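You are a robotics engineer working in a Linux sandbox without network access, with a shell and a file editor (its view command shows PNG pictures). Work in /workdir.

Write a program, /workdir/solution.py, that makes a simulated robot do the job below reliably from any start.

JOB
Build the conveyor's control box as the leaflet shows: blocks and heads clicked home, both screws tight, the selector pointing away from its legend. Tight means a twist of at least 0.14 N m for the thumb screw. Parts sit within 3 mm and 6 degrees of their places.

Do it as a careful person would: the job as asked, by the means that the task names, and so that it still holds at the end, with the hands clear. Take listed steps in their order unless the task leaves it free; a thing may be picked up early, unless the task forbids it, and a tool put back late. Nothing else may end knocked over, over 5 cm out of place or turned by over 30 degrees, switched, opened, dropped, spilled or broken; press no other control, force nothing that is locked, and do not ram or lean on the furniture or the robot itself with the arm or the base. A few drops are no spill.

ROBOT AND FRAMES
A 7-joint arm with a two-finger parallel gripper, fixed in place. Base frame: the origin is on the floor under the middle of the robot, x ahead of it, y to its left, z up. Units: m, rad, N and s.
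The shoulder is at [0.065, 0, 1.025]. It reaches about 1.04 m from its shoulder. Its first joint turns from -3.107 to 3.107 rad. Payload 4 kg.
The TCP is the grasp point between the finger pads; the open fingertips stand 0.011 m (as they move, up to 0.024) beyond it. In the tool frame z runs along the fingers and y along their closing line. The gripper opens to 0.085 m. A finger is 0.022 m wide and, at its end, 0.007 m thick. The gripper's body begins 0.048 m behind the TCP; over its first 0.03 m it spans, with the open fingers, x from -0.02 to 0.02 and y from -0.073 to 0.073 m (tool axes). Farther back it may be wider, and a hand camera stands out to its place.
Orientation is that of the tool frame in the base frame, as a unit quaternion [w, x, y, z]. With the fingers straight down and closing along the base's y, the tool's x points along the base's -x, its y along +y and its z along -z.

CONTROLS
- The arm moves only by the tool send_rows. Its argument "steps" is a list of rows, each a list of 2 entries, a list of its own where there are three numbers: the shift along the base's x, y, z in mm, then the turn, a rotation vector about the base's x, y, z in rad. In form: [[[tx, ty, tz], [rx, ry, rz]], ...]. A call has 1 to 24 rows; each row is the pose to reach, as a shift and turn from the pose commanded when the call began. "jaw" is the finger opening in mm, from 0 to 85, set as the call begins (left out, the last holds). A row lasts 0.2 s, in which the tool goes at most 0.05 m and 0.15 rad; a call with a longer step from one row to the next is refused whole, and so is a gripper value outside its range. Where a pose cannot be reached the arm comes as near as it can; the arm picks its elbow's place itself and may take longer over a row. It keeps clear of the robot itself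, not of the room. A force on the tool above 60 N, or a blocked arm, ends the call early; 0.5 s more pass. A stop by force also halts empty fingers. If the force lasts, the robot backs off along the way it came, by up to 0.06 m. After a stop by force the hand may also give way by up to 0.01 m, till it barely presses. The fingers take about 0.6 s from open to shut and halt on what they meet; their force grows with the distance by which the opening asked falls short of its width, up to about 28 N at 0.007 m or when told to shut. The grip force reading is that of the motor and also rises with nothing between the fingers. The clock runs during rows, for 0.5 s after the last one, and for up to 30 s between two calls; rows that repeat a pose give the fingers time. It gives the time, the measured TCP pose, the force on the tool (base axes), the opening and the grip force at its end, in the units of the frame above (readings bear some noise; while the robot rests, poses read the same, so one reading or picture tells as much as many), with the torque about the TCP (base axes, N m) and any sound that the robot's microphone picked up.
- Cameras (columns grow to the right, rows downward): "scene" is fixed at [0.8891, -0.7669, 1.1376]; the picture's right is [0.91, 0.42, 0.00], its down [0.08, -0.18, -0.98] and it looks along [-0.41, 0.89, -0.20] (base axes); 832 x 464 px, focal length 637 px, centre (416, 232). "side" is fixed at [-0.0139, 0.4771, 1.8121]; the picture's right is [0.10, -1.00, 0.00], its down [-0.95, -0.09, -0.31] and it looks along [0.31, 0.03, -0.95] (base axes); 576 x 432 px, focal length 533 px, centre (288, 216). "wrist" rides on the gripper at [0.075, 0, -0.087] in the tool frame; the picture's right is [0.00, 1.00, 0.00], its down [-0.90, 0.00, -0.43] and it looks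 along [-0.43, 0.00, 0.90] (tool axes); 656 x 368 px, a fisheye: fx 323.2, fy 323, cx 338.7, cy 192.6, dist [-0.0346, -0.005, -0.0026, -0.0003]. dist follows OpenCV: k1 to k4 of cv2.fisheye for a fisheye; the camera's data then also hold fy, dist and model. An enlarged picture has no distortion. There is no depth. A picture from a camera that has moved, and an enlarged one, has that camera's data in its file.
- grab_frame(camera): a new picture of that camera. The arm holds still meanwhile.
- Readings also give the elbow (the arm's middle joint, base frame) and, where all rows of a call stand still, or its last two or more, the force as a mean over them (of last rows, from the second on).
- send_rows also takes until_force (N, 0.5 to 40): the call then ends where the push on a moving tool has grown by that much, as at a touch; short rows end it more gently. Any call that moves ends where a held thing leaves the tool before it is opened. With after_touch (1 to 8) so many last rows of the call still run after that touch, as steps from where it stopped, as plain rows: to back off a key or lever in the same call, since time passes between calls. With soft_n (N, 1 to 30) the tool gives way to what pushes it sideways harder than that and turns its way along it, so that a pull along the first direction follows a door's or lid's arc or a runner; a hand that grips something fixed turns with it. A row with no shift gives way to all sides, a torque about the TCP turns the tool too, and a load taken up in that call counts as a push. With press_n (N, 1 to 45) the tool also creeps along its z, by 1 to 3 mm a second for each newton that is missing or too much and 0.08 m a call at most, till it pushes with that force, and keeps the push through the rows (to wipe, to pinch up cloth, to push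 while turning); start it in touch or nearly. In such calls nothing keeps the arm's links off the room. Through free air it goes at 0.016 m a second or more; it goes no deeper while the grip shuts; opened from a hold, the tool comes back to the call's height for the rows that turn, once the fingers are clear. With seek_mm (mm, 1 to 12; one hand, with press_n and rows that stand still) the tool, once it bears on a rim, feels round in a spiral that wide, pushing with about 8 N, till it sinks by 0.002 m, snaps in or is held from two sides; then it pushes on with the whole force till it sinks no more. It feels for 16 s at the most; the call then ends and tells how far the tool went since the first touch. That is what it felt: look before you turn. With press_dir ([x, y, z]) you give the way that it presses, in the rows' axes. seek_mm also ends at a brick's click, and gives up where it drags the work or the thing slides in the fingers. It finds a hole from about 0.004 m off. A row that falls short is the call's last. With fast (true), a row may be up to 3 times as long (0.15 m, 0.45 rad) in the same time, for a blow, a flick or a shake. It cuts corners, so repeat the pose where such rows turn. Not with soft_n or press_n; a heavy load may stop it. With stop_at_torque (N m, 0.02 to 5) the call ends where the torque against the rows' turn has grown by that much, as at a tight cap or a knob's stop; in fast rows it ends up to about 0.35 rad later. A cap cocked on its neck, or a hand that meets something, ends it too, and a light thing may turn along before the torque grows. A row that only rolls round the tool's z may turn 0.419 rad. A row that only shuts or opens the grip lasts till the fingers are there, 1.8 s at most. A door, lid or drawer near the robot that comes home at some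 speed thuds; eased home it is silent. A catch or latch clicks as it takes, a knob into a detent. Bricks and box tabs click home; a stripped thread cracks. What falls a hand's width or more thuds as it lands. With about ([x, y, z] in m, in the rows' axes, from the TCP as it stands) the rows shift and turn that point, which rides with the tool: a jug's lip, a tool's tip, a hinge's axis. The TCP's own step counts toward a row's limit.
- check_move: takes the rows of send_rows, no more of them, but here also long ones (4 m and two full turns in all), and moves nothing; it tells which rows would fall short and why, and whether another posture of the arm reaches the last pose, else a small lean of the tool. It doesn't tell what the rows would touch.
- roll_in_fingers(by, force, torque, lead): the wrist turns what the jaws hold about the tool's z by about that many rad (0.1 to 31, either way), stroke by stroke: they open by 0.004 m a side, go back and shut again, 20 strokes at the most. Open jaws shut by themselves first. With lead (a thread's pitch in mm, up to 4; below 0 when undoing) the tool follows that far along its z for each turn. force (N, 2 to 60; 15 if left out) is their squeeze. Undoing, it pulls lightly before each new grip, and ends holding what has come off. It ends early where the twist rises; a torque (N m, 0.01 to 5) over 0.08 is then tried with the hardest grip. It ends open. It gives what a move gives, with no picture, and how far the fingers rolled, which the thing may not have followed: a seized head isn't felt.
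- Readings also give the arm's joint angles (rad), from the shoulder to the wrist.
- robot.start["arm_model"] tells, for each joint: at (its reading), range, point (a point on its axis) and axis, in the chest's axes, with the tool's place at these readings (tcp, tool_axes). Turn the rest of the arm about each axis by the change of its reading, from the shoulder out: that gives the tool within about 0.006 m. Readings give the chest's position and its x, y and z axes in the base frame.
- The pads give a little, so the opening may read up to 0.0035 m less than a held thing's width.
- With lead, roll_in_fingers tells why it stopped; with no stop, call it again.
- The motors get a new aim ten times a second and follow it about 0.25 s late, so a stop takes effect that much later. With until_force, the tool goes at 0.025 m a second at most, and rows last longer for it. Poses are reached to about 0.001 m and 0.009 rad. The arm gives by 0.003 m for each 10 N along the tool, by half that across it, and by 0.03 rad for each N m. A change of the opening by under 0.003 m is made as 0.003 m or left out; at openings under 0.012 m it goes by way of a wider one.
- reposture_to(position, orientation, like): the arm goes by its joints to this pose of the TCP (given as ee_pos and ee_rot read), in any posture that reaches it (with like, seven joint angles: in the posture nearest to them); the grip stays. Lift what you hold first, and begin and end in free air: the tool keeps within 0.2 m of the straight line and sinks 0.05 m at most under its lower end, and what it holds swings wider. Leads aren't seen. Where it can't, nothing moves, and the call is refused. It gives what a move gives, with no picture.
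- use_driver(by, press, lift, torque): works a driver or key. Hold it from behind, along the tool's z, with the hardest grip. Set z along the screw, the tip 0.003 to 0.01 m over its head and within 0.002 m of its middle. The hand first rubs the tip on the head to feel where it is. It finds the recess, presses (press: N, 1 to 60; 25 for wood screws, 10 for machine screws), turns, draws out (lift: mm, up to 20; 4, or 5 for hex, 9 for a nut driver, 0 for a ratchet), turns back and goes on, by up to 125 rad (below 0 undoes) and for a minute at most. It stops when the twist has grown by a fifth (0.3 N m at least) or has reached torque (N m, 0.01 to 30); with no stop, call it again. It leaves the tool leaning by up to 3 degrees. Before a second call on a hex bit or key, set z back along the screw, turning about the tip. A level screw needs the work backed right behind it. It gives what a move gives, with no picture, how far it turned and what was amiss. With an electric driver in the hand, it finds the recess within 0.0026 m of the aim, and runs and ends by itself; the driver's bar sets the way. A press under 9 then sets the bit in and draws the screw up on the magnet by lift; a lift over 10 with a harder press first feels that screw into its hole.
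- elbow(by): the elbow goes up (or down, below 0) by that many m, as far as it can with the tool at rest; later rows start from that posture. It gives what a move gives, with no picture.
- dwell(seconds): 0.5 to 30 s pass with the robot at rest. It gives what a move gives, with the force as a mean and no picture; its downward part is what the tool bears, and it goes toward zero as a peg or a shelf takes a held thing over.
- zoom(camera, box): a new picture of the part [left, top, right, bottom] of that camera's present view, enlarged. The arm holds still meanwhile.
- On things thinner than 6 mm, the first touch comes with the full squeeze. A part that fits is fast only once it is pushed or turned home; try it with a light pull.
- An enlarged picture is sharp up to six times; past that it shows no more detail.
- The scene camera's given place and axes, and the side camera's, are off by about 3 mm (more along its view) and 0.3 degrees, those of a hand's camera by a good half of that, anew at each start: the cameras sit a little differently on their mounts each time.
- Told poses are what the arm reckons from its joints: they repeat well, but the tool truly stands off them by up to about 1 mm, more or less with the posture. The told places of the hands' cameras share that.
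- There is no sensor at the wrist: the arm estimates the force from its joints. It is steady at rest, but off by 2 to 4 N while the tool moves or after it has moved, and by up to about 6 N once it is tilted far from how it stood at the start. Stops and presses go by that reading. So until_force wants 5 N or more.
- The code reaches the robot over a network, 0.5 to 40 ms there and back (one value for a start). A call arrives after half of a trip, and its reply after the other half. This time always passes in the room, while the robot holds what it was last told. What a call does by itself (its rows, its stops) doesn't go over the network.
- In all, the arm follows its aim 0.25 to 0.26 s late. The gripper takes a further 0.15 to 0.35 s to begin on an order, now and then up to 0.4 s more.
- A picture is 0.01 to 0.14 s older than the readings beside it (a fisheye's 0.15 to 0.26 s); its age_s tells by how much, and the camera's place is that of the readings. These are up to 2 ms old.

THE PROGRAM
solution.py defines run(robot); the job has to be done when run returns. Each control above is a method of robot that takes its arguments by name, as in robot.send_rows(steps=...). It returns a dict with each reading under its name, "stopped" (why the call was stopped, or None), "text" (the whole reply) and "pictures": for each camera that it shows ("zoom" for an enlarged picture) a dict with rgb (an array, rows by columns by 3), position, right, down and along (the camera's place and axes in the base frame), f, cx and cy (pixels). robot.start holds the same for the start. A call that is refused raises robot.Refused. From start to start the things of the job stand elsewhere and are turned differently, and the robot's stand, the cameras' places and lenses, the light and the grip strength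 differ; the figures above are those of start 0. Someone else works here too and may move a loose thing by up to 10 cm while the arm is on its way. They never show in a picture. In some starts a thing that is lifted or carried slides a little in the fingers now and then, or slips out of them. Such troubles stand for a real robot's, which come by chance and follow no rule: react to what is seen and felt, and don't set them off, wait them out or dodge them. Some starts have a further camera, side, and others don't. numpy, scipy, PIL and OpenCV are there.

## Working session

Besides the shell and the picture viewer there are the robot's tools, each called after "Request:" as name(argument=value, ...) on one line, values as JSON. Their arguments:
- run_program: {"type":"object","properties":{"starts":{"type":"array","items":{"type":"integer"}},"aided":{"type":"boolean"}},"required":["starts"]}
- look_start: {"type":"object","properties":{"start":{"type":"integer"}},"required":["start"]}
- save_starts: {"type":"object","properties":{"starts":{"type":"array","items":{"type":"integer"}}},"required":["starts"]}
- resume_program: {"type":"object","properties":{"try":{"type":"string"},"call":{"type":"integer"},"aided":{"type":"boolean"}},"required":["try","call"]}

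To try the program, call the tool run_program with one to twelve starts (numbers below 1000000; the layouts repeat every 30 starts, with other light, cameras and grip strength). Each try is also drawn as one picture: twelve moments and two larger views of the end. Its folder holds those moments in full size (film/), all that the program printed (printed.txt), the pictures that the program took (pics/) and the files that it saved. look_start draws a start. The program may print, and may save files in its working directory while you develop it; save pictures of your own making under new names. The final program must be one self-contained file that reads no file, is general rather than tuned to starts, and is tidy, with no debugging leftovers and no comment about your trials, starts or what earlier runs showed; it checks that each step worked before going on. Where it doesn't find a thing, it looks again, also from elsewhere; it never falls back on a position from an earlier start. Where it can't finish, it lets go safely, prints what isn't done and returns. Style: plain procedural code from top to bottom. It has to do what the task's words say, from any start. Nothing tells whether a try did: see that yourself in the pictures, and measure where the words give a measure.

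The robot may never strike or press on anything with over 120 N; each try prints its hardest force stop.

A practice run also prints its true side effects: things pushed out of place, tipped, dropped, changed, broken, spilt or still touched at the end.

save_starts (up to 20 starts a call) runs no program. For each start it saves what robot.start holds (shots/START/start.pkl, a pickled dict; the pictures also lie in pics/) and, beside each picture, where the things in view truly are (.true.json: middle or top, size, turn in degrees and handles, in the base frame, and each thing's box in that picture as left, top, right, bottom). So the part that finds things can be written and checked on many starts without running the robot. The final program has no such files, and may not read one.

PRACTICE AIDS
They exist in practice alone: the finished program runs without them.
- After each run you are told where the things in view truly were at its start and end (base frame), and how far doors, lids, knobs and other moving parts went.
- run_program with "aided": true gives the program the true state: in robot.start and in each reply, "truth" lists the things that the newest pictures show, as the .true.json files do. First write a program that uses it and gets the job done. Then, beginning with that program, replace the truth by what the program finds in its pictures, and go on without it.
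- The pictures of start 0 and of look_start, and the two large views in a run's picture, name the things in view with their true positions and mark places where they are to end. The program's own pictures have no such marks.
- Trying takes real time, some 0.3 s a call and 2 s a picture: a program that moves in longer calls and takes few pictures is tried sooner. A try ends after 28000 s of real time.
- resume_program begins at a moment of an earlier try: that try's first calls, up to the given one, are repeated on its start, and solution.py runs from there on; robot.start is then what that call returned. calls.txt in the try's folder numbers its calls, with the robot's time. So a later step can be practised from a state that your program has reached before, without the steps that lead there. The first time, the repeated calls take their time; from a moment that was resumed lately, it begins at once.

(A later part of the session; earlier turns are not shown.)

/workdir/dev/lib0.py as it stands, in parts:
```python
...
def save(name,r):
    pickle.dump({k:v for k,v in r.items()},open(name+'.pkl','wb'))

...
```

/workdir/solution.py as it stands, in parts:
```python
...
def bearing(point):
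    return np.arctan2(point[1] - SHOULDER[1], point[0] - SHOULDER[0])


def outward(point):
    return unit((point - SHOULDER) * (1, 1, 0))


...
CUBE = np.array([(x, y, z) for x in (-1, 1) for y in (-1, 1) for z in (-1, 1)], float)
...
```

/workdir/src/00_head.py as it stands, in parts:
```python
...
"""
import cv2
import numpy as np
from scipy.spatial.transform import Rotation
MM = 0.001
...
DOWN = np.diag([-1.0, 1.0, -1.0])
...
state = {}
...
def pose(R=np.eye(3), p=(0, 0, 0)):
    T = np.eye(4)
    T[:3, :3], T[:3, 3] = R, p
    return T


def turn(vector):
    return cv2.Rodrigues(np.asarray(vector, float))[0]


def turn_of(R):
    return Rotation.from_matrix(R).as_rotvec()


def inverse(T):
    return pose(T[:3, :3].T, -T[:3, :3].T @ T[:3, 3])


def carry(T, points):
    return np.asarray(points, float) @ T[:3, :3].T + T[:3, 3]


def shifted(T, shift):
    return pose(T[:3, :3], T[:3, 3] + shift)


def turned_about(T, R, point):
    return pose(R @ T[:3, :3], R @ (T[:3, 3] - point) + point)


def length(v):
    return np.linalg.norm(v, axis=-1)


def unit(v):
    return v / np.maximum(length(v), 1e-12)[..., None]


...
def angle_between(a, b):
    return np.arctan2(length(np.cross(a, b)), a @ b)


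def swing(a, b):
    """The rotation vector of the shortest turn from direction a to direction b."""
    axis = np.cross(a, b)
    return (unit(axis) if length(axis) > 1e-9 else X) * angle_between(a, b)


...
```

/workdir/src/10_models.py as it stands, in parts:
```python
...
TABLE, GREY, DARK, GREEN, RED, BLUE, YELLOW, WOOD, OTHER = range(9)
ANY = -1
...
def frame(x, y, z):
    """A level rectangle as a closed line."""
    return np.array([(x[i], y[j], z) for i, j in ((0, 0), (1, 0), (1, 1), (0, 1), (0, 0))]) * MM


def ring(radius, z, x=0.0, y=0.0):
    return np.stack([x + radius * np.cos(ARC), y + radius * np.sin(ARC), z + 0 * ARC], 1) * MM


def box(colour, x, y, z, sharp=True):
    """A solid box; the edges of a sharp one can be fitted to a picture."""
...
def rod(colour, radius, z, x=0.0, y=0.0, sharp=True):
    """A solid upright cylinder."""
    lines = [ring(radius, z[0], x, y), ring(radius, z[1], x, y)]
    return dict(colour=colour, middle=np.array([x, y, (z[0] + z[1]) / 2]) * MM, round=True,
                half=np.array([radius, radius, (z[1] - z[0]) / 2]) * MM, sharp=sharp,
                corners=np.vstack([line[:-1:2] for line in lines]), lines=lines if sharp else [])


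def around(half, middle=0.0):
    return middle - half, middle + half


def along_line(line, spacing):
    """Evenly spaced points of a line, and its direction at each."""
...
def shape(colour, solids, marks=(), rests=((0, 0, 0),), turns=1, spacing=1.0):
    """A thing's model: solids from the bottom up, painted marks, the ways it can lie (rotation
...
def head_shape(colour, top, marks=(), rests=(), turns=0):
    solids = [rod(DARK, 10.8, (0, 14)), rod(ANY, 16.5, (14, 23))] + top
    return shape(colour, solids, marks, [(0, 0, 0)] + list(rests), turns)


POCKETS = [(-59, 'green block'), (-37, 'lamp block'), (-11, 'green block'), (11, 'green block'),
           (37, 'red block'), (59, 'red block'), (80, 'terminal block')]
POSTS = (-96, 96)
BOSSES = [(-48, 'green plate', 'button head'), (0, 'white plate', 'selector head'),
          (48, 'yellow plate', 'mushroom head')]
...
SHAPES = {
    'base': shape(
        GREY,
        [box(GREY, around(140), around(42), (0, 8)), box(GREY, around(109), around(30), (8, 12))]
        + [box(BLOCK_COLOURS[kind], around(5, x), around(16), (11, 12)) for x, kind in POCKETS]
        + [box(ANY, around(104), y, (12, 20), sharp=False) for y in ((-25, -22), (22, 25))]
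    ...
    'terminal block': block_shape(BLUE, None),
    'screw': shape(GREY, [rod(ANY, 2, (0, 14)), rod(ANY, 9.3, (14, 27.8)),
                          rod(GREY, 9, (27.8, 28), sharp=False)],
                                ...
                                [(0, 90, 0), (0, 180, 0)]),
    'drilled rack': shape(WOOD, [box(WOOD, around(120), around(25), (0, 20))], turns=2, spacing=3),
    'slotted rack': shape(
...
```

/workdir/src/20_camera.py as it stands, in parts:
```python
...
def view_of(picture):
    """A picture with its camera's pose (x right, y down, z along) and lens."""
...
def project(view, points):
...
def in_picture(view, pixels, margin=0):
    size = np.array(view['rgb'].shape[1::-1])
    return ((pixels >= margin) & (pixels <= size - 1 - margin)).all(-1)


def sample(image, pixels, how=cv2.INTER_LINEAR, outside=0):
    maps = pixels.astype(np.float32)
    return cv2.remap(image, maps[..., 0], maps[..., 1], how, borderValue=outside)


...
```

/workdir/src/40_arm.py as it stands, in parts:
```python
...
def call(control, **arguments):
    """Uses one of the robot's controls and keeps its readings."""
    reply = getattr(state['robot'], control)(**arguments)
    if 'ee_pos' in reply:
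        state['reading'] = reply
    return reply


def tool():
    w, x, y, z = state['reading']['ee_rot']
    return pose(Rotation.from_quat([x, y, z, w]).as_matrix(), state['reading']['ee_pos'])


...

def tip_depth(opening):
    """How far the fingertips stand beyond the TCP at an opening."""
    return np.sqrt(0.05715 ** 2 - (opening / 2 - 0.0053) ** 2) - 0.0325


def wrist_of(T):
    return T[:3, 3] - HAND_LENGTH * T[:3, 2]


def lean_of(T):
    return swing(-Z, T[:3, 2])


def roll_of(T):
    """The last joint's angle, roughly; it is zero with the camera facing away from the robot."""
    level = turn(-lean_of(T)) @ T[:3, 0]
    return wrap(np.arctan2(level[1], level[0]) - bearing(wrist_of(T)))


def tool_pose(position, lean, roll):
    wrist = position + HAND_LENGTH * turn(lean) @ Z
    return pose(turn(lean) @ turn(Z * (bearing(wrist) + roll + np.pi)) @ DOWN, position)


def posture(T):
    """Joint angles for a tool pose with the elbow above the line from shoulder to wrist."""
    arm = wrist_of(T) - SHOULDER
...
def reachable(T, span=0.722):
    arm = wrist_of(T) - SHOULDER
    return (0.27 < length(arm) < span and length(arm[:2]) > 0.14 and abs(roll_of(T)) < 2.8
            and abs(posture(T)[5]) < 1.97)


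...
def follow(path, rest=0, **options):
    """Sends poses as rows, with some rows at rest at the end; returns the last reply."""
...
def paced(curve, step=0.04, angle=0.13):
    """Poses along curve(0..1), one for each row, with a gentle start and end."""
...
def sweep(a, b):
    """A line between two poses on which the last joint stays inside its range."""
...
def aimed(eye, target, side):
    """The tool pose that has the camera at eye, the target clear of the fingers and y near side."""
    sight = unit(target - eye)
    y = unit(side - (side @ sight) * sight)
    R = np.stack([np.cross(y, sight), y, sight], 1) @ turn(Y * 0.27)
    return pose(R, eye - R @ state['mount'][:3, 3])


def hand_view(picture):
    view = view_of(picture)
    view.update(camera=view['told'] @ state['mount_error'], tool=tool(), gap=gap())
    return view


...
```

View /workdir/pics/a.png

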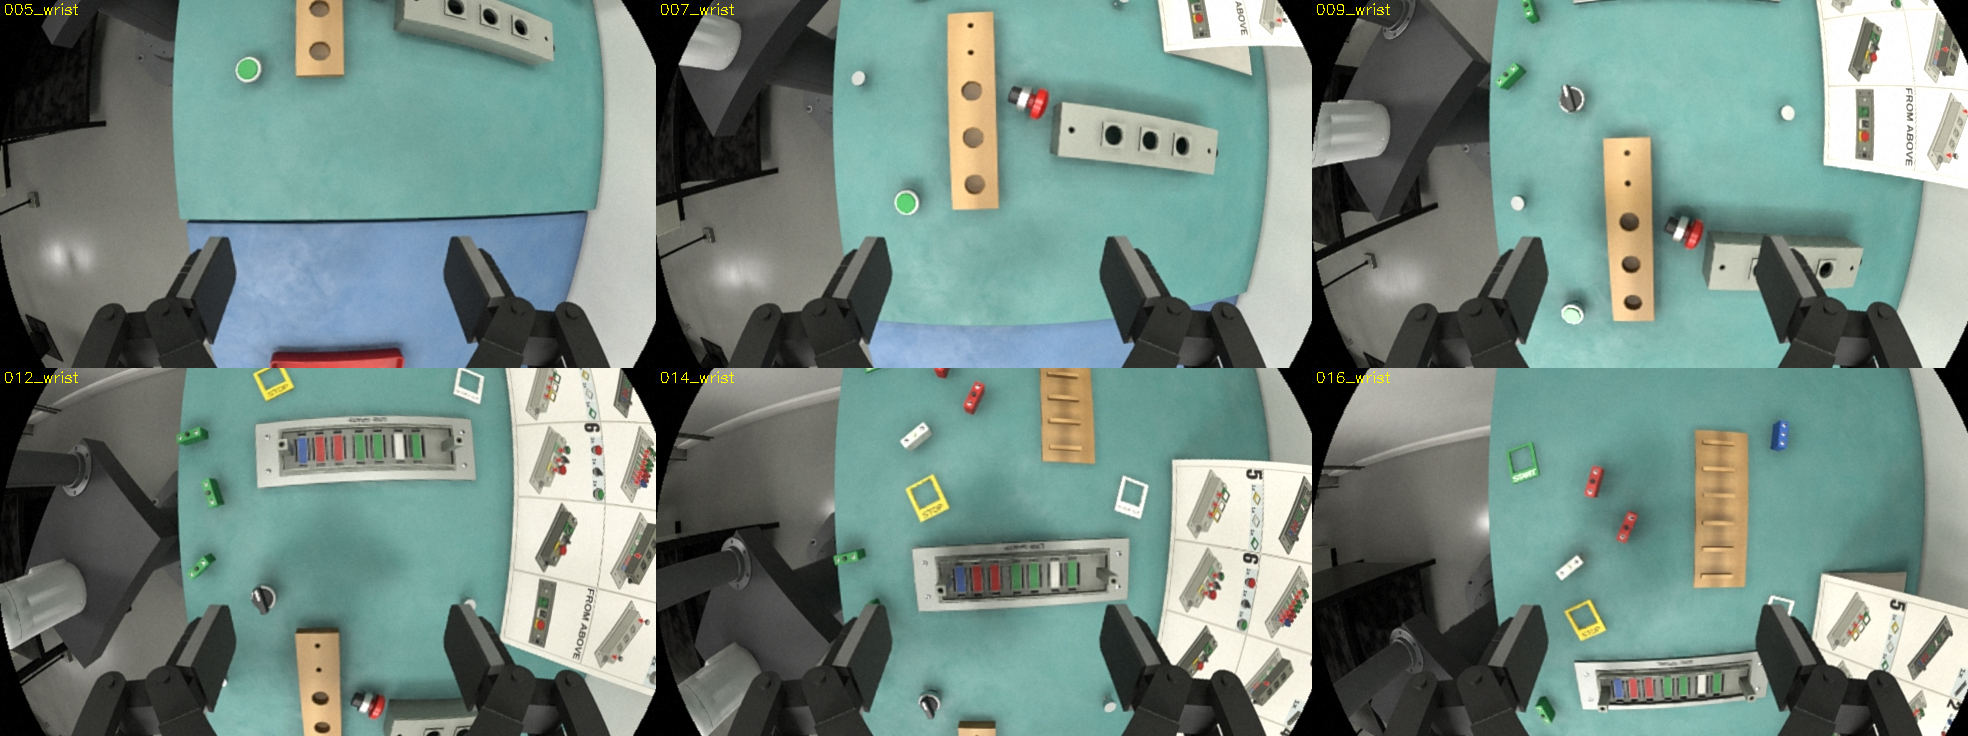

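```bash
cd /workdir; cat > dev/rect.py <<'EOF'
import json,sys
def loadsrc():
    import glob
    return ''.join(open(f).read() for f in sorted(glob.glob('/workdir/src/*.py')))
exec(loadsrc())
np.set_printoptions(precision=3,suppress=True,linewidth=200)
state['z']=0.74
def loadview(run,n,kind='zoom'):
    c=json.load(open(f'/workdir/runs/{run}/pics/{n:03d}_{kind}.json')); c['rgb']=cv2.imread(f'/workdir/runs/{run}/pics/{n:03d}_{kind}.png')[:,:,::-1].copy()
    return view_of(c)
def rect(view,o,ex,ey,xr,yr,s=4,grid=10,gamma=1.0):
    xs=np.arange(xr[0],xr[1],1/s); ys=np.arange(yr[1],yr[0],-1/s)
    P=np.array(o)+xs[None,:,None]*MM*np.array(ex)+ys[:,None,None]*MM*np.array(ey)
    im=sample(view['rgb'],project(view,P))[:,:,::-1]
    im=(255*(im/255.)**gamma).astype(np.uint8).copy()
    ov=im.copy()
    for x in range(int(np.ceil(xr[0]/grid))*grid,int(xr[1]),grid):
        u=int((x-xr[0])*s); cv2.line(ov,(u,0),(u,im.shape[0]),(0,255,255),1)
    for y in range(int(np.ceil(yr[0]/grid))*grid,int(yr[1]),grid):
        v=int((yr[1]-y)*s); cv2.line(ov,(0,v),(im.shape[1],v),(0,255,255),1)
    im=cv2.addWeighted(im,0.75,ov,0.25,0)
    for x in range(int(np.ceil(xr[0]/grid))*grid,int(xr[1]),grid*2): cv2.putText(im,str(x),(int((x-xr[0])*s),10),0,0.35,(0,255,255),1)
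    for y in range(int(np.ceil(yr[0]/grid))*grid,int(yr[1]),grid): cv2.putText(im,str(y),(0,int((yr[1]-y)*s)),0,0.35,(0,255,255),1)
    return im
def hcat(ims):
    H=max(i.shape[0] for i in ims); return np.hstack([np.pad(i,((0,H-i.shape[0]),(0,2),(0,0))) for i in ims])
def vcat(ims):
    W=max(i.shape[1] for i in ims); return np.vstack([np.pad(i,((0,2),(0,W-i.shape[1]),(0,0))) for i in ims])
EOF
python3 - <<'EOF'
exec(open('/workdir/dev/rect.py').read())
R=turn(Z*np.radians(-65))@DOWN; ims=[]
for n in (7,11,14):
    ims.append(rect(loadview('006_start0',n),[0.35,0.2,0.95],R[:,1],-R[:,2],(-20,90),(-30,150),s=3,gamma=0.6))
R=turn(Z*np.radians(-155))@DOWN
ims.append(rect(loadview('006_start0',18),[0.35,0.2,0.95],R[:,0],-R[:,2],(-70,120),(-30,170),s=3,gamma=0.6))
row2=[]
for n,P in [(1,[0.481,0.095,0.74]),(2,[0.5685,0.2715,0.74]),(3,[0.507,0.405,0.74])]:
    v=loadview('006_start0',n); d=unit((np.array(P)-v['camera'][:3,3])*(1,1,0))
    row2.append(rect(v,P,np.cross(d,Z),Z,(-30,30),(-10,60),s=7,grid=5,gamma=0.7))
cv2.imwrite('/workdir/pics/a.png',vcat([hcat(ims),hcat(row2)]))
EOF
```

```text
(no output)
```

View /workdir/pics/a.png

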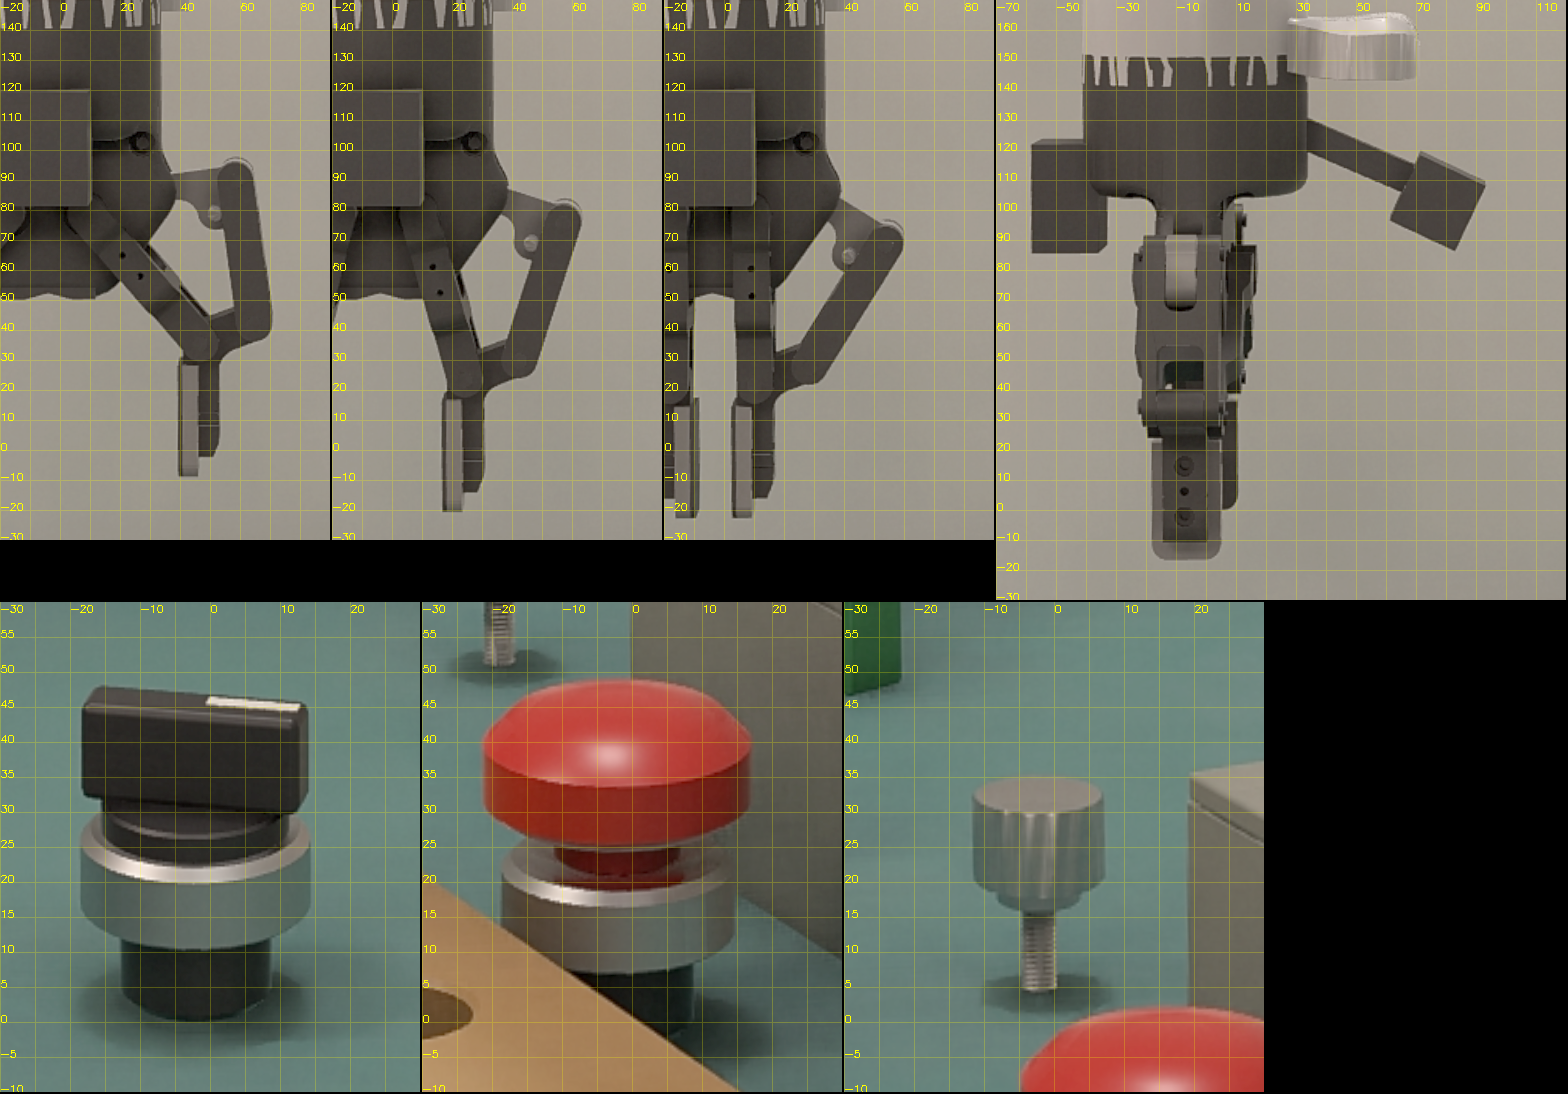

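```bash
cd /workdir; cat > src/30_fit.py <<'EOF'

# ---------------------------------------------------------------- fitting a shape's edges

def hidden(solids, T, eye, points, swell):
    """Which points lie behind the solids (swollen by so much) as seen from the eye."""
    back = inverse(T)
    start = carry(back, points)
    way = carry(back, eye) - start
    way[np.abs(way) < 1e-9] = 1e-9
    result = np.zeros(len(points), bool)
    for solid in solids:
        half, origin = solid['half'] + swell, start - solid['middle']
        if half.min() <= 0:
            continue
        one, two = (-half - origin) / way, (half - origin) / way
        enter, leave = np.minimum(one, two).max(1), np.maximum(one, two).min(1)
        if solid['round']:
            a, b = (way[:, :2] ** 2).sum(1), (way[:, :2] * origin[:, :2]).sum(1)
            root = b ** 2 - a * ((origin[:, :2] ** 2).sum(1) - half[0] ** 2)
            width = np.sqrt(np.maximum(root, 0))
            enter, leave = np.maximum(enter, (-b - width) / a), np.minimum(leave, (-b + width) / a)
        result |= (enter < leave) & (leave > 0) & (enter < 1)
    return result


def visible_edges(kind, T, view, others):
    """Points on the shape's edges and outlines that the view shows, with the edges' directions."""
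    model, eye = SHAPES[kind], view['camera'][:3, 3]
    points, directions = [model['points']], [model['directions']]
    for solid in model['solids']:
        to_eye = (carry(inverse(T), eye) - solid['middle']) * (1, 1, 0)
        if solid['round'] and solid['sharp'] and length(to_eye) > 1.5 * solid['half'][0]:
            for side in (-1, 1):
                angle = side * np.arccos(solid['half'][0] / length(to_eye))
                spot = solid['middle'] + turn(Z * angle) @ unit(to_eye) * solid['half'][0]
                line = along_line(spot + np.outer((-1, 1), Z) * solid['half'][2], model['spacing'])
                points.append(line[0])
                directions.append(line[1])
    points, directions = carry(T, np.vstack(points)), np.vstack(directions) @ T[:3, :3].T
    keep = in_picture(view, project(view, points), 4)
    keep &= length(np.cross(directions, unit(points - eye))) > 0.25
    points, directions = points[keep], directions[keep]
    keep = ~hidden(model['solids'], T, eye, points, -0.15 * MM)
    for solids, place in [(hand_solids(view['gap']), view['tool'])] + list(others):
        keep &= ~hidden(solids, place, eye, points, 0.1 * MM)
    return points[keep], directions[keep]


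def edge_offsets(view, points, directions, reach):
    """For edge points: the way across the edge, how far that way the picture's edge lies, how
    strong it is (0 to 1) and the size of a pixel there."""
    if 'smooth' not in view:
        view['smooth'] = cv2.GaussianBlur(np.sqrt(view['rgb'] * np.float32(255)), (0, 0), 1.0)
    across = unit(np.cross(directions, points - view['camera'][:3, 3]))
    pixels = project(view, points)
    step = project(view, points + across * MM) - pixels
    pixel = MM / length(step)
    slide = unit(project(view, points + directions * MM) - pixels)
    spread = np.maximum(reach / pixel, 1.2)[:, None]
    count = int(min(2.5 * spread.max(), 80)) + 2
    offsets = np.arange(-count, count + 1.0)
    line = pixels[:, None] + unit(step)[:, None] * offsets[:, None]
    profile = sum(sample(view['smooth'], line + k * slide[:, None]) for k in (-1.5, 0, 1.5)) / 3
    slope = length(profile[:, 2:] - profile[:, :-2]) / 2
    slope *= in_picture(view, line, 4)[:, 1:-1]
    before, here, after = slope[:, :-2], slope[:, 1:-1], slope[:, 2:]
    strength = here ** 2 / (here ** 2 + 3.5 ** 2) * (here >= before) * (here > after)
    liking = strength * here ** 0.3 * np.exp(-0.5 * (offsets[2:-2] / spread) ** 2)
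    rows, best = np.arange(len(points)), liking.argmax(1)
    a, b, c = before[rows, best], here[rows, best], after[rows, best]
    found = offsets[2:-2][best] + np.clip(0.5 * (c - a) / np.maximum(2 * b - a - c, 1e-6), -1, 1)
    return across, found * pixel, strength[rows, best], pixel


def edge_equations(kind, T, view, reach, others):
    """Edge points, their across directions, offsets and weights, and the share of each that fits."""
    points, directions = visible_edges(kind, T, view, others)
    if len(points) == 0:
        return points, points, np.zeros(0), np.zeros(0), np.zeros(0)
    across, offset, strength, pixel = edge_offsets(view, points, directions, reach)
    scale = np.maximum(reach, 1.2 * pixel)
    weight = strength / (1 + (offset / scale) ** 2) ** 2 / (scale + MM) ** 2
    fits = strength * np.exp(-0.5 * (offset / np.maximum(0.3 * MM, 0.8 * pixel)) ** 2)
    return points, across, offset, weight, fits


def nudged(T, twist, point):
    return shifted(turned_about(T, turn(twist[3:]), point), twist[:3])


FREE = np.array([0.03, 0.03, 0.03, 1, 1, 1])
LYING = np.array([0.03, 0.03, 0.0002, 0.002, 0.002, 1])


def fit(kind, T, views, give=FREE, reach=2 * MM, others=(), axes=np.eye(3)):
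    """Moves a pose till the shape's edges lie on the pictures' edges. give is how far it may go
    along and about the axes. Returns the pose and the share of the edges that was found."""
    model, start = SHAPES[kind], T
    basis = np.kron(np.eye(2), axes)
    stiffness = basis @ np.diag(1 / give ** 2) @ basis.T
    fits = np.zeros(0)
    for scale in np.r_[np.geomspace(reach, 0.3 * MM, 8), 0.3 * MM, 0.3 * MM]:
        middle = carry(T, model['middle'])
        gone = np.r_[middle - carry(start, model['middle']), turn_of(T[:3, :3] @ start[:3, :3].T)]
        parts = [edge_equations(kind, T, view, scale, others) for view in views]
        points, across, offset, weight, fits = (np.concatenate(part) for part in zip(*parts))
        if len(points) < 15:
            return start, 0.0
        rows = np.hstack([across, np.cross(points - middle, across)])
        normal = rows.T @ (rows * weight[:, None]) + stiffness
        twist = np.linalg.solve(normal, rows.T @ (weight * offset) - stiffness @ gone)
        if model['turns'] == 0:
            twist[3:] -= T[:3, 2] * (twist[3:] @ T[:3, 2])
        T = nudged(T, twist, middle)
    return T, float(fits.mean())


def fit_mount(base, views):
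    """Fits the base's pose and the camera's error on its mount to views from several sides."""
    error = np.eye(4)
    stiffness = np.diag(1 / np.r_[0.03, 0.03, 0.03, 0.002, 0.002, 1, [0.004] * 3, [0.006] * 3] ** 2)
    for scale in np.r_[np.geomspace(3 * MM, 0.3 * MM, 10), 0.3 * MM, 0.3 * MM]:
        normal, push = stiffness.copy(), np.zeros(12)
        push[3:5] -= swing(Z, base[:3, 2])[:2] * stiffness[3, 3]
        for view in views:
            view['camera'] = view['told'] @ error
            points, across, offset, weight, _ = edge_equations('base', base, view, scale, ())
            local, way = carry(inverse(view['camera']), points), across @ view['camera'][:3, :3]
            rows = np.hstack([across, np.cross(points - base[:3, 3], across),
                              -way, -np.cross(local, way)])
            normal += rows.T @ (rows * weight[:, None])
            push += rows.T @ (weight * offset)
        twist = np.linalg.solve(normal, push)
        base = nudged(base, twist[:6], base[:3, 3])
        error = error @ pose(turn(twist[9:]), twist[6:9])
    for view in views:
        view['camera'] = view['told'] @ error
    return base, error

EOF
python3 - <<'EOF'
import re
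s=open('/workdir/src/10_models.py').read()
s=s.replace("[rod(DARK, 10.8, (0, 14)), rod(ANY, 16.5, (14, 23))]","[rod(DARK, 10.7, (0, 12)), rod(ANY, 16.5, (12, 21))]")
a=s.index("    'screw': shape("); b=s.index("    'green plate'")
s=s[:a]+"""    'screw': shape(GREY, [rod(ANY, 2.4, (0, 12)), rod(ANY, 6, (12, 16)), rod(ANY, 9.3, (16, 27.8)),
                          rod(GREY, 9, (27.8, 28), sharp=False)],
                   rests=[(0, 0, 0), (0, 90, 0), (0, 180, 0)], turns=0, spacing=0.7),
"""+s[b:]
a=s.index("    'button head'"); b=s.index("    'drilled rack'")
s=s[:a]+"""    'button head': head_shape(GREEN, [rod(GREEN, 12, (21, 26))], [ring(15, 22)],
                              [(0, 90, 0), (0, 180, 0)]),
    'selector head': head_shape(DARK, [rod(DARK, 13.3, (21, 27)),
                                       box(DARK, around(4.5), around(16), (28, 42)),
                                       box(GREY, around(1.2), (3, 16), (41.9, 42))],
                                [ring(15, 22)], [(0, 90, 0)], turns=1),
    'mushroom head': head_shape(RED, [rod(RED, 9, (21, 29), sharp=False), rod(RED, 19, (29, 37)),
                                      rod(RED, 13, (37, 42), sharp=False)], [],
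                                [(0, 90, 0), (0, 180, 0)]),
"""+s[b:]
s+='''

def tip_depth(opening):
    """How far the fingertips stand beyond the TCP at an opening."""
    return np.sqrt(0.05715 ** 2 - (opening / 2 - 0.0053) ** 2) - 0.0325


@functools.lru_cache(64)
def hand_solids(opening):
    """The gripper at an opening, in the tool frame."""
    h, t = opening / 2 / MM, tip_depth(opening) / MM
    finger = [(around(11), (h, h + 7), (t - 37.5, t)),
              (around(7.5), (h + 7, h + 14), (t - 40, t - 6.5)),
              (around(19.5), (max(h - 4, 4), h + 16), (t - 56, t - 38)),
              (around(14), (h + 16, h + 32), (t - 60, t - 42)),
              (around(19.5), (8, 62 + h / 4), (-100, t - 56))]
    solids = [box(DARK, x, side, z, sharp=False)
              for x, y, z in finger for side in (y, (-y[1], -y[0]))]
    return solids + [box(DARK, around(20), around(38), (-100, -48), sharp=False)]


HAND_REST = [rod(DARK, 40, (-160, -95)), rod(DARK, 47, (-300, -160)),
             box(DARK, (-57, -35), around(16), (-122, -80)),
             box(DARK, (40, 100), around(15), (-125, -82)),
             box(DARK, (30, 78), around(46), (-168, -138))]
'''
open('/workdir/src/10_models.py','w').write(s)
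s=open('/workdir/src/40_arm.py').read()
a=s.index("def tip_depth"); b=s.index("def wrist_of")
open('/workdir/src/40_arm.py','w').write(s[:a]+s[b:])
s=open('/workdir/src/00_head.py').read().replace("import cv2\n","import functools\n\nimport cv2\n")
open('/workdir/src/00_head.py','w').write(s)
EOF
cat >> dev/rect.py <<'EOF'
NOM=pose(np.array([[0,1,0],[-0.9026,0,-0.4305],[-0.4305,0,0.9026]]).T,[0.075,0,-0.088])
def hview(run,n,err=np.eye(4),g=0.085,kind='zoom'):
    v=loadview(run,n,kind); v.update(camera=v['told']@err,tool=v['told']@inverse(NOM),gap=g); return v
def overlay(view,items,s=1,crop=None,col=(0,255,255)):
    im=cv2.resize(view['rgb'][:,:,::-1],None,fx=s,fy=s,interpolation=cv2.INTER_CUBIC).copy(); U=[]
    for kind,T in items:
        P,_=visible_edges(kind,T,view,())
        if not len(P): continue
        uv=(project(view,P)+0.5)*s-0.5; U.append(uv)
        for u,v in uv: cv2.circle(im,(int(round(u*8)),int(round(v*8))),6,col,-1,cv2.LINE_AA,3)
    if crop and U:
        U=np.vstack(U); lo=np.maximum(U.min(0)-crop,0).astype(int); hi=(U.max(0)+crop).astype(int); im=im[lo[1]:hi[1],lo[0]:hi[0]]
    return im
def Ttab(x,y,yaw,z=0.74): return pose(turn(Z*np.radians(yaw)),[x,y,z])
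def desc(T): return '%s yaw %.2f tilt %.1f'%((T[:3,3]*1000).round(2),np.degrees(np.arctan2(T[1,0],T[0,0])),np.degrees(angle_between(Z,T[:3,2])))
EOF
python3 - <<'EOF'
exec(open('/workdir/dev/rect.py').read())
vs=[hview('005_start0',n) for n in (4,9,14,19,23)]
B,E=fit_mount(Ttab(0.239,0.456,41),vs)
print(desc(B),E[:3,3]*1000,np.degrees(turn_of(E[:3,:3])))
for v in vs:
    T,q=fit('base',B,[v]); print(desc(T),q)
np.save('/workdir/dev/E0.npy',E)
cv2.imwrite('/workdir/pics/a.png',hcat([overlay(vs[i],[('base',B)]) for i in (0,2,4)]))
EOF
```

```text
[238.25 456.4  739.52] yaw 41.25 tilt 0.0 [-1.164 -2.14  -1.265] [-0.694 -0.089 -0.035]
[238.63 456.36 741.67] yaw 41.06 tilt 1.8 0.6949756432673224
[238.32 456.48 739.71] yaw 41.16 tilt 0.7 0.7626015267329648
[238.05 456.19 739.74] yaw 41.23 tilt 0.3 0.7291806655830693
[236.79 457.72 741.93] yaw 42.07 tilt 1.2 0.645387830395804
[237.51 457.14 741.25] yaw 40.52 tilt 1.3 0.6817922230632143
```

View /workdir/pics/a.png

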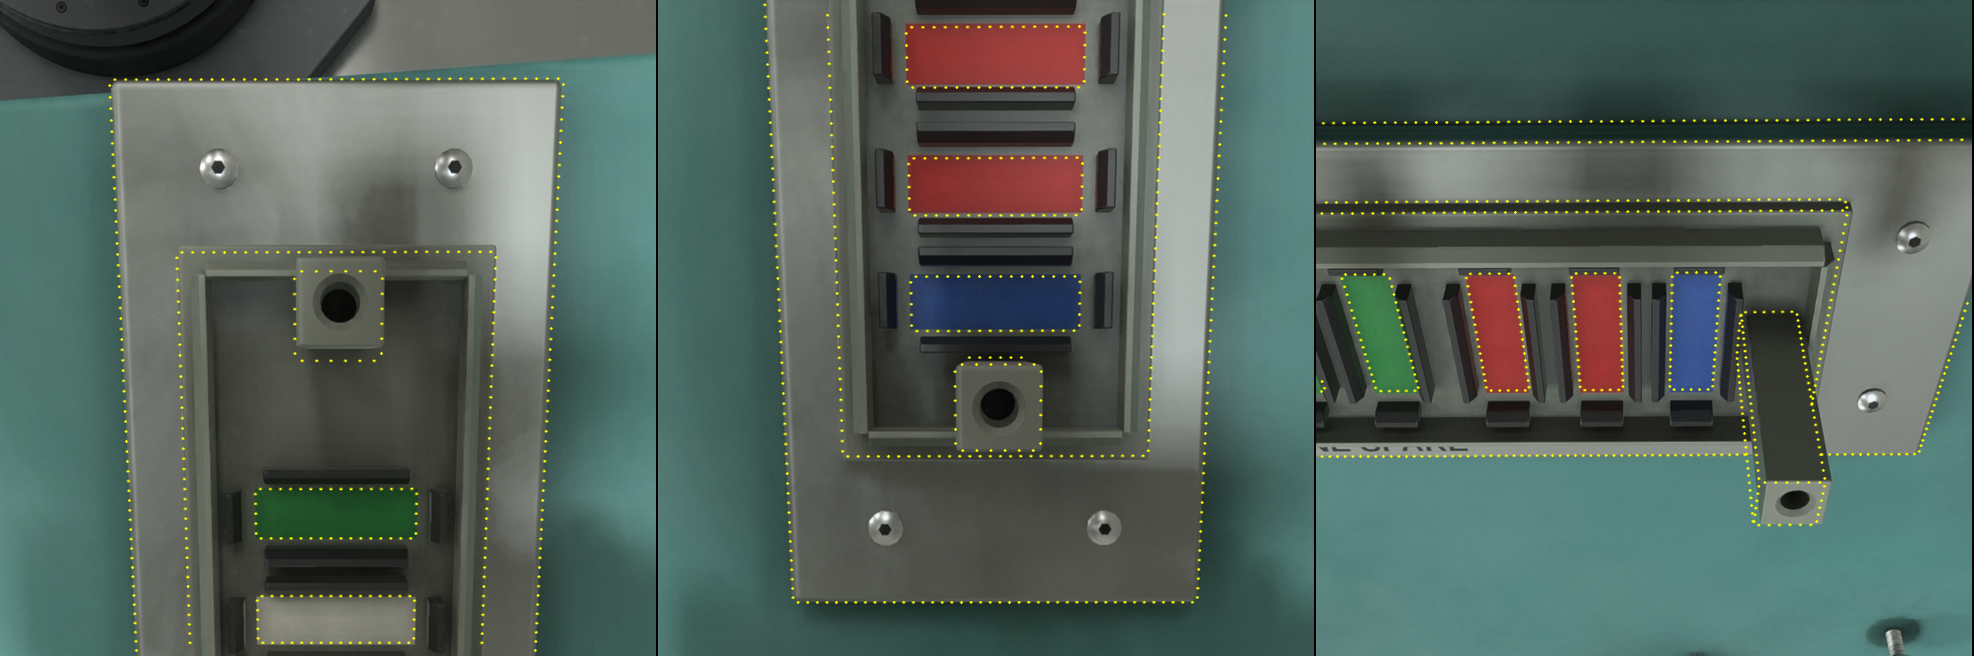

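```bash
cd /workdir; cat >> src/40_arm.py <<'EOF'

def close_up(points):
    """An enlarged picture of the part of the hand camera's view that holds the points."""
    lens = dict(state['lens'], camera=tool() @ state['mount'] @ state['mount_error'])
    pixels, size = project(lens, points), np.array(lens['rgb'].shape[1::-1])
    half = np.clip(np.ptp(pixels, axis=0).max() / 2, 55, size.min() / 2 - 1)
    middle = np.clip((pixels.min(0) + pixels.max(0)) / 2, half, size - half)
    corners = np.r_[middle - half, middle + half].astype(int).tolist()
    return hand_view(call('zoom', camera='wrist', box=corners)['pictures']['zoom'])

EOF
cat > dev/t_geom.py <<'EOF'
import pickle
def run(robot):
    state.update(robot=robot, reading=robot.start, z=0.74, mount_error=np.eye(4))
    state['lens']=view_of(robot.start['pictures']['wrist'])
    state['mount']=inverse(tool())@state['lens']['told']
    out={}
    def views(name,P,size,dist,specs):
        P=np.array(P)
        for roll,lean in specs:
            side=turn(Z*(bearing(P)+roll+np.pi))@Y
            x=np.cross(side,-Z)
            eye=P+dist*(Z*np.cos(lean)+x*np.sin(lean))
            T=aimed(eye,P,side)
            if not reachable(T): T=aimed(eye-outward(P)*0.08,P,side)
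            if not reachable(T): continue
            follow(paced(sweep(tool(),shifted(tool(),Z*max(0,0.92-tool()[2,3])))))
            follow(paced(sweep(tool(),shifted(T,Z*max(0,0.92-T[2,3])))))
            follow(paced(sweep(tool(),T)),rest=2)
            out.setdefault(name,[]).append(close_up(P+CUBE*size*(1,1,0.4)))
    ax=np.array([np.cos(np.radians(41)),np.sin(np.radians(41)),0])
    B=np.array([0.239,0.456,0.76])
    four=[(-2.3,0.25),(-0.8,0.25),(0.8,0.25),(2.3,0.25)]
    for t in (-0.065,0.065):
        views('base',B+t*ax,0.065,0.24,four+[(-1.6,-0.5),(1.6,-0.5)])
    mix=[(-2.2,0.2),(2.2,0.2),(-1.2,-0.7),(1.2,-0.7),(0.0,0.0)]
    for name,P in [('green block',[0.417,0.289,0.756]),('screw',[0.443,0.456,0.754]),('button head',[0.618,0.43,0.754]),('selector head',[0.481,0.095,0.761]),('mushroom head',[0.568,0.274,0.765]),('yellow plate',[0.088,0.726,0.742])]:
        views(name,P,0.022,0.18,mix)
    views('cover',[0.657,0.274,0.78],0.11,0.28,[(-2.2,0.1),(2.2,0.1),(-1.2,-0.4),(1.2,-0.4),(0.0,0.0)])
    views('drilled rack',[0.57,0.2,0.75],0.12,0.28,[(-2.2,0.1),(2.2,0.1),(-1.2,-0.4),(1.2,-0.4)])
    views('slotted rack',[0.2,0.71,0.75],0.1,0.28,[(-2.2,0.1),(2.2,0.1),(-1.2,-0.4),(1.2,-0.4)])
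    pickle.dump(out,open('geom.pkl','wb'))
EOF
cat src/*.py dev/t_geom.py > solution.py
```

```text
(no output)
```

Request:
run_program(starts=[0])

```text
start 0: the program ran to its end; ended at 456 s after 246 calls; force stops 0; side effects: none; picture: runs/008_start0/film.png
truly, at the start (base frame, m): control box base middle [0.239, 0.456, 0.771], turned 41.0 degrees; control box cover middle [0.657, 0.274, 0.769], turned -45.0 degrees; green legend plate middle [0.244, 0.599, 0.745], turned 100.0 degrees; white legend plate middle [0.193, 0.83, 0.742], turned 47.0 degrees; yellow legend plate middle [0.088, 0.726, 0.742], turned 143.0 degrees; green contact block middle [0.171, 0.615, 0.756], turned -136.0 degrees; lamp block middle [0.405, 0.385, 0.756], turned -6.0 degrees; green contact block middle [0.42, 0.548, 0.756], turned -117.0 degrees; green contact block middle [0.417, 0.289, 0.756], turned 173.0 degrees; red contact block middle [0.424, 0.614, 0.756], turned 107.0 degrees; red contact block middle [0.091, 0.523, 0.756], turned -76.0 degrees; terminal block middle [-0.005, 0.659, 0.754], turned 165.0 degrees; thumb screw middle [0.507, 0.405, 0.754], turned -68.0 degrees; thumb screw middle [0.443, 0.456, 0.754], turned 73.0 degrees; green button head middle [0.618, 0.43, 0.754], turned 82.0 degrees; selector head middle [0.481, 0.095, 0.761], turned -77.0 degrees
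truly, at the end (base frame, m): control box base middle [0.239, 0.456, 0.771], turned 41.0 degrees; control box cover middle [0.657, 0.274, 0.769], turned -45.0 degrees; green legend plate middle [0.244, 0.599, 0.745], turned 100.0 degrees; white legend plate middle [0.193, 0.83, 0.742], turned 47.0 degrees; yellow legend plate middle [0.088, 0.726, 0.742], turned 143.0 degrees; green contact block middle [0.171, 0.615, 0.756], turned -136.0 degrees; lamp block middle [0.405, 0.385, 0.756], turned -6.0 degrees; green contact block middle [0.42, 0.548, 0.756], turned -117.0 degrees; green contact block middle [0.417, 0.289, 0.756], turned 173.0 degrees; red contact block middle [0.424, 0.614, 0.756], turned 107.0 degrees; red contact block middle [0.091, 0.523, 0.756], turned -76.0 degrees; terminal block middle [-0.005, 0.659, 0.754], turned 165.0 degrees; thumb screw middle [0.507, 0.405, 0.754], turned -68.0 degrees; thumb screw middle [0.443, 0.456, 0.754], turned 73.0 degrees; green button head middle [0.618, 0.43, 0.754], turned 82.0 degrees; selector head middle [0.481, 0.095, 0.761], turned -77.0 degrees
```

```bash
cd /workdir; cat > dev/dims.py <<'EOF'
exec(open('/workdir/dev/rect.py').read())
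import pickle
G=pickle.load(open('/workdir/runs/008_start0/geom.pkl','rb'))
_al=along_line; CNT={'list':None,'i':0}
def along_line(line,spacing):
    run=length(np.diff(line,axis=0)).sum()
    if CNT['list'] is not None:
        if CNT['i']>=len(CNT['list']): CNT['list'].append(max(1,round(run/spacing)))
        spacing=run/CNT['list'][CNT['i']]; CNT['i']+=1
    return _al(line,spacing)
def allpts(make,p,T,view):
    CNT['i']=0; model=make(p); eye=view['camera'][:3,3]
    P=[model['points']];D=[model['directions']]
    for solid in model['solids']:
        to=(carry(inverse(T),eye)-solid['middle'])*(1,1,0)
        if solid['round'] and solid['sharp'] and length(to)>0.035:
            for side in(-1,1):
                a=side*np.arccos(solid['half'][0]/length(to)); spot=solid['middle']+turn(Z*a)@unit(to)*solid['half'][0]
                l=along_line(spot+np.outer((-1,1),Z)*solid['half'][2],model['spacing']); P.append(l[0]);D.append(l[1])
    return model,carry(T,np.vstack(P)),np.vstack(D)@T[:3,:3].T
def solve(make,p,T,views,E,freeE=False,zs=0.0003,reach=2*MM,vs=0.0003,its=12):
    names=list(p); p=dict(p); p0=dict(p); nv=len(views); n=len(names); off=np.zeros((nv,6)); z0=T[2,3]
    for scale in np.r_[np.geomspace(reach,0.3*MM,its),[0.3*MM]*3]:
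        N=12+n+6*nv; H=np.zeros((N,N)); g=np.zeros(N); Q=[]
        sig=np.r_[0.03,0.03,zs,1e-4,1e-4,0.3,[0.004 if freeE else 1e-7]*3,[0.01 if freeE else 1e-7]*3,[2.0]*n,np.tile([vs]*3+[1e-6]*3,nv)]
        cur=np.r_[0,0,T[2,3]-z0,np.zeros(9),[p[k]-p0[k] for k in names],off.ravel()]
        H+=np.diag(1/sig**2); g-=cur/sig**2
        for i,v in enumerate(views):
            v['camera']=shifted(v['told']@E,off[i,:3]); CNT['list']=[]
            model,P,D=allpts(make,p,T,v); eye=v['camera'][:3,3]
            keep=in_picture(v,project(v,P),4)&(length(np.cross(D,unit(P-eye)))>0.25)&~hidden(model['solids'],T,eye,P,-0.15*MM)&~hidden(hand_solids(v['gap']),v['tool'],eye,P,1*MM)
            ac,o,st,px=edge_offsets(v,P[keep],D[keep],scale); sc=np.maximum(scale,1.2*px)
            w=st/(1+(o/sc)**2)**2/(sc+MM)**2; Q.append((st*np.exp(-0.5*(o/0.0003)**2)).mean())
            J=np.zeros((keep.sum(),N)); J[:,:3]=ac; J[:,3:6]=np.cross(P[keep]-T[:3,3],ac)
            loc=carry(inverse(v['camera']),P[keep]); way=ac@v['camera'][:3,:3]; J[:,6:9]=-way; J[:,9:12]=-np.cross(loc,way)
            for j,k in enumerate(names):
                P2=allpts(make,dict(p,**{k:p[k]+0.001}),T,v)[1]; d=((P2-P)[keep]*ac).sum(1)/0.001; J[:,12+j]=np.where(abs(d)<0.01,d,0)
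            J[:,12+n+6*i:12+n+6*i+3]=-ac
            H+=J.T@(J*w[:,None]); g+=J.T@(w*o)
        CNT['list']=None
        d=np.linalg.solve(H,g); T=nudged(T,d[:6],T[:3,3]); E=E@pose(turn(d[9:12]),d[6:9])
        for j,k in enumerate(names): p[k]+=d[12+j]
        off+=d[12+n:].reshape(nv,6)
    print({k:round(float(x),2) for k,x in p.items()},desc(T),'q',np.round(Q,2),'off rms',(off[:,:3].std(0)*1000).round(2))
    if freeE: print('E',E[:3,3]*1000,np.degrees(turn_of(E[:3,:3])))
    return p,T,E,make(p)
def show(model,T,views,size=330):
    SHAPES['tmp']=model; out=[]
    for v in views:
        im=overlay(v,[('tmp',T)],s=1,crop=15); out.append(cv2.resize(im,None,fx=size/max(im.shape[:2]),fy=size/max(im.shape[:2]),interpolation=cv2.INTER_AREA))
    return hcat(out)
EOF
python3 - <<'EOF'
exec(open('/workdir/dev/dims.py').read())
print({k:len(v) for k,v in G.items()})
def mk(p):
    xs=[p['x%d'%i] for i in range(7)]
    return shape(GREY,[box(GREY,around(p['L']),around(p['W']),(0,p['H'])),box(GREY,around(p['l']),around(p['w']),(p['H'],p['h']))]
     +[box(ANY,around(104),y,(12,20),sharp=False) for y in ((-25,-22),(22,25))]
     +[box(GREY,around(p['pw'],x),around(p['pw']),(p['h'],p['ph'])) for x in (-p['px'],p['px'])],
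     [frame(around(p['a'],x),around(p['b']),p['pz']) for x in xs],spacing=2)
p=dict(L=139.8,W=41.8,H=8,l=110,w=30,h=12,pw=6,px=97,ph=62,a=5,b=16,pz=12.2,**{'x%d'%i:x for i,(x,_) in enumerate(POCKETS)})
p,T,E,m=solve(mk,p,Ttab(0.2385,0.4562,41.2),G['base'],np.eye(4),True,zs=0.002,reach=3*MM)
p,T,E,m=solve(mk,p,T,G['base'],E,True,zs=0.002,reach=1*MM)
np.save('/workdir/dev/E0.npy',E)
cv2.imwrite('/workdir/pics/a.png',show(m,T,[G['base'][i] for i in (0,4,9)],640))
EOF
```

```text
{'base': 12, 'green block': 5, 'screw': 5, 'button head': 5, 'selector head': 5, 'mushroom head': 5, 'yellow plate': 5, 'cover': 5, 'drilled rack': 4, 'slotted rack': 4}
{'L': 138.86, 'W': 40.97, 'H': 9.04, 'l': 110.05, 'w': 30.17, 'h': 11.53, 'pw': 5.88, 'px': 96.87, 'ph': 62.94, 'a': 6.2, 'b': 18.25, 'pz': 14.34, 'x0': -58.91, 'x1': -36.49, 'x2': -10.81, 'x3': 10.99, 'x4': 37.07, 'x5': 59.12, 'x6': 80.0} [238.44 456.6  739.2 ] yaw 41.16 tilt 0.0 q [0.65 0.72 0.69 0.69 0.65 0.61 0.66 0.76 0.67 0.64 0.63 0.68] off rms [0.12 0.14 0.1 ]
E [-1.606  0.269 -0.275] [-0.012  0.084  0.097]
{'L': 138.83, 'W': 40.95, 'H': 9.57, 'l': 110.02, 'w': 30.16, 'h': 12.03, 'pw': 5.88, 'px': 96.85, 'ph': 63.46, 'a': 6.28, 'b': 18.36, 'pz': 14.55, 'x0': -59.01, 'x1': -36.45, 'x2': -10.83, 'x3': 11.05, 'x4': 37.13, 'x5': 59.17, 'x6': 79.86} [238.43 456.6  738.68] yaw 41.16 tilt 0.0 q [0.64 0.74 0.68 0.7  0.65 0.62 0.64 0.76 0.66 0.67 0.65 0.69] off rms [0.11 0.14 0.1 ]
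E [-1.53   0.336 -0.186] [0.006 0.068 0.089]
```

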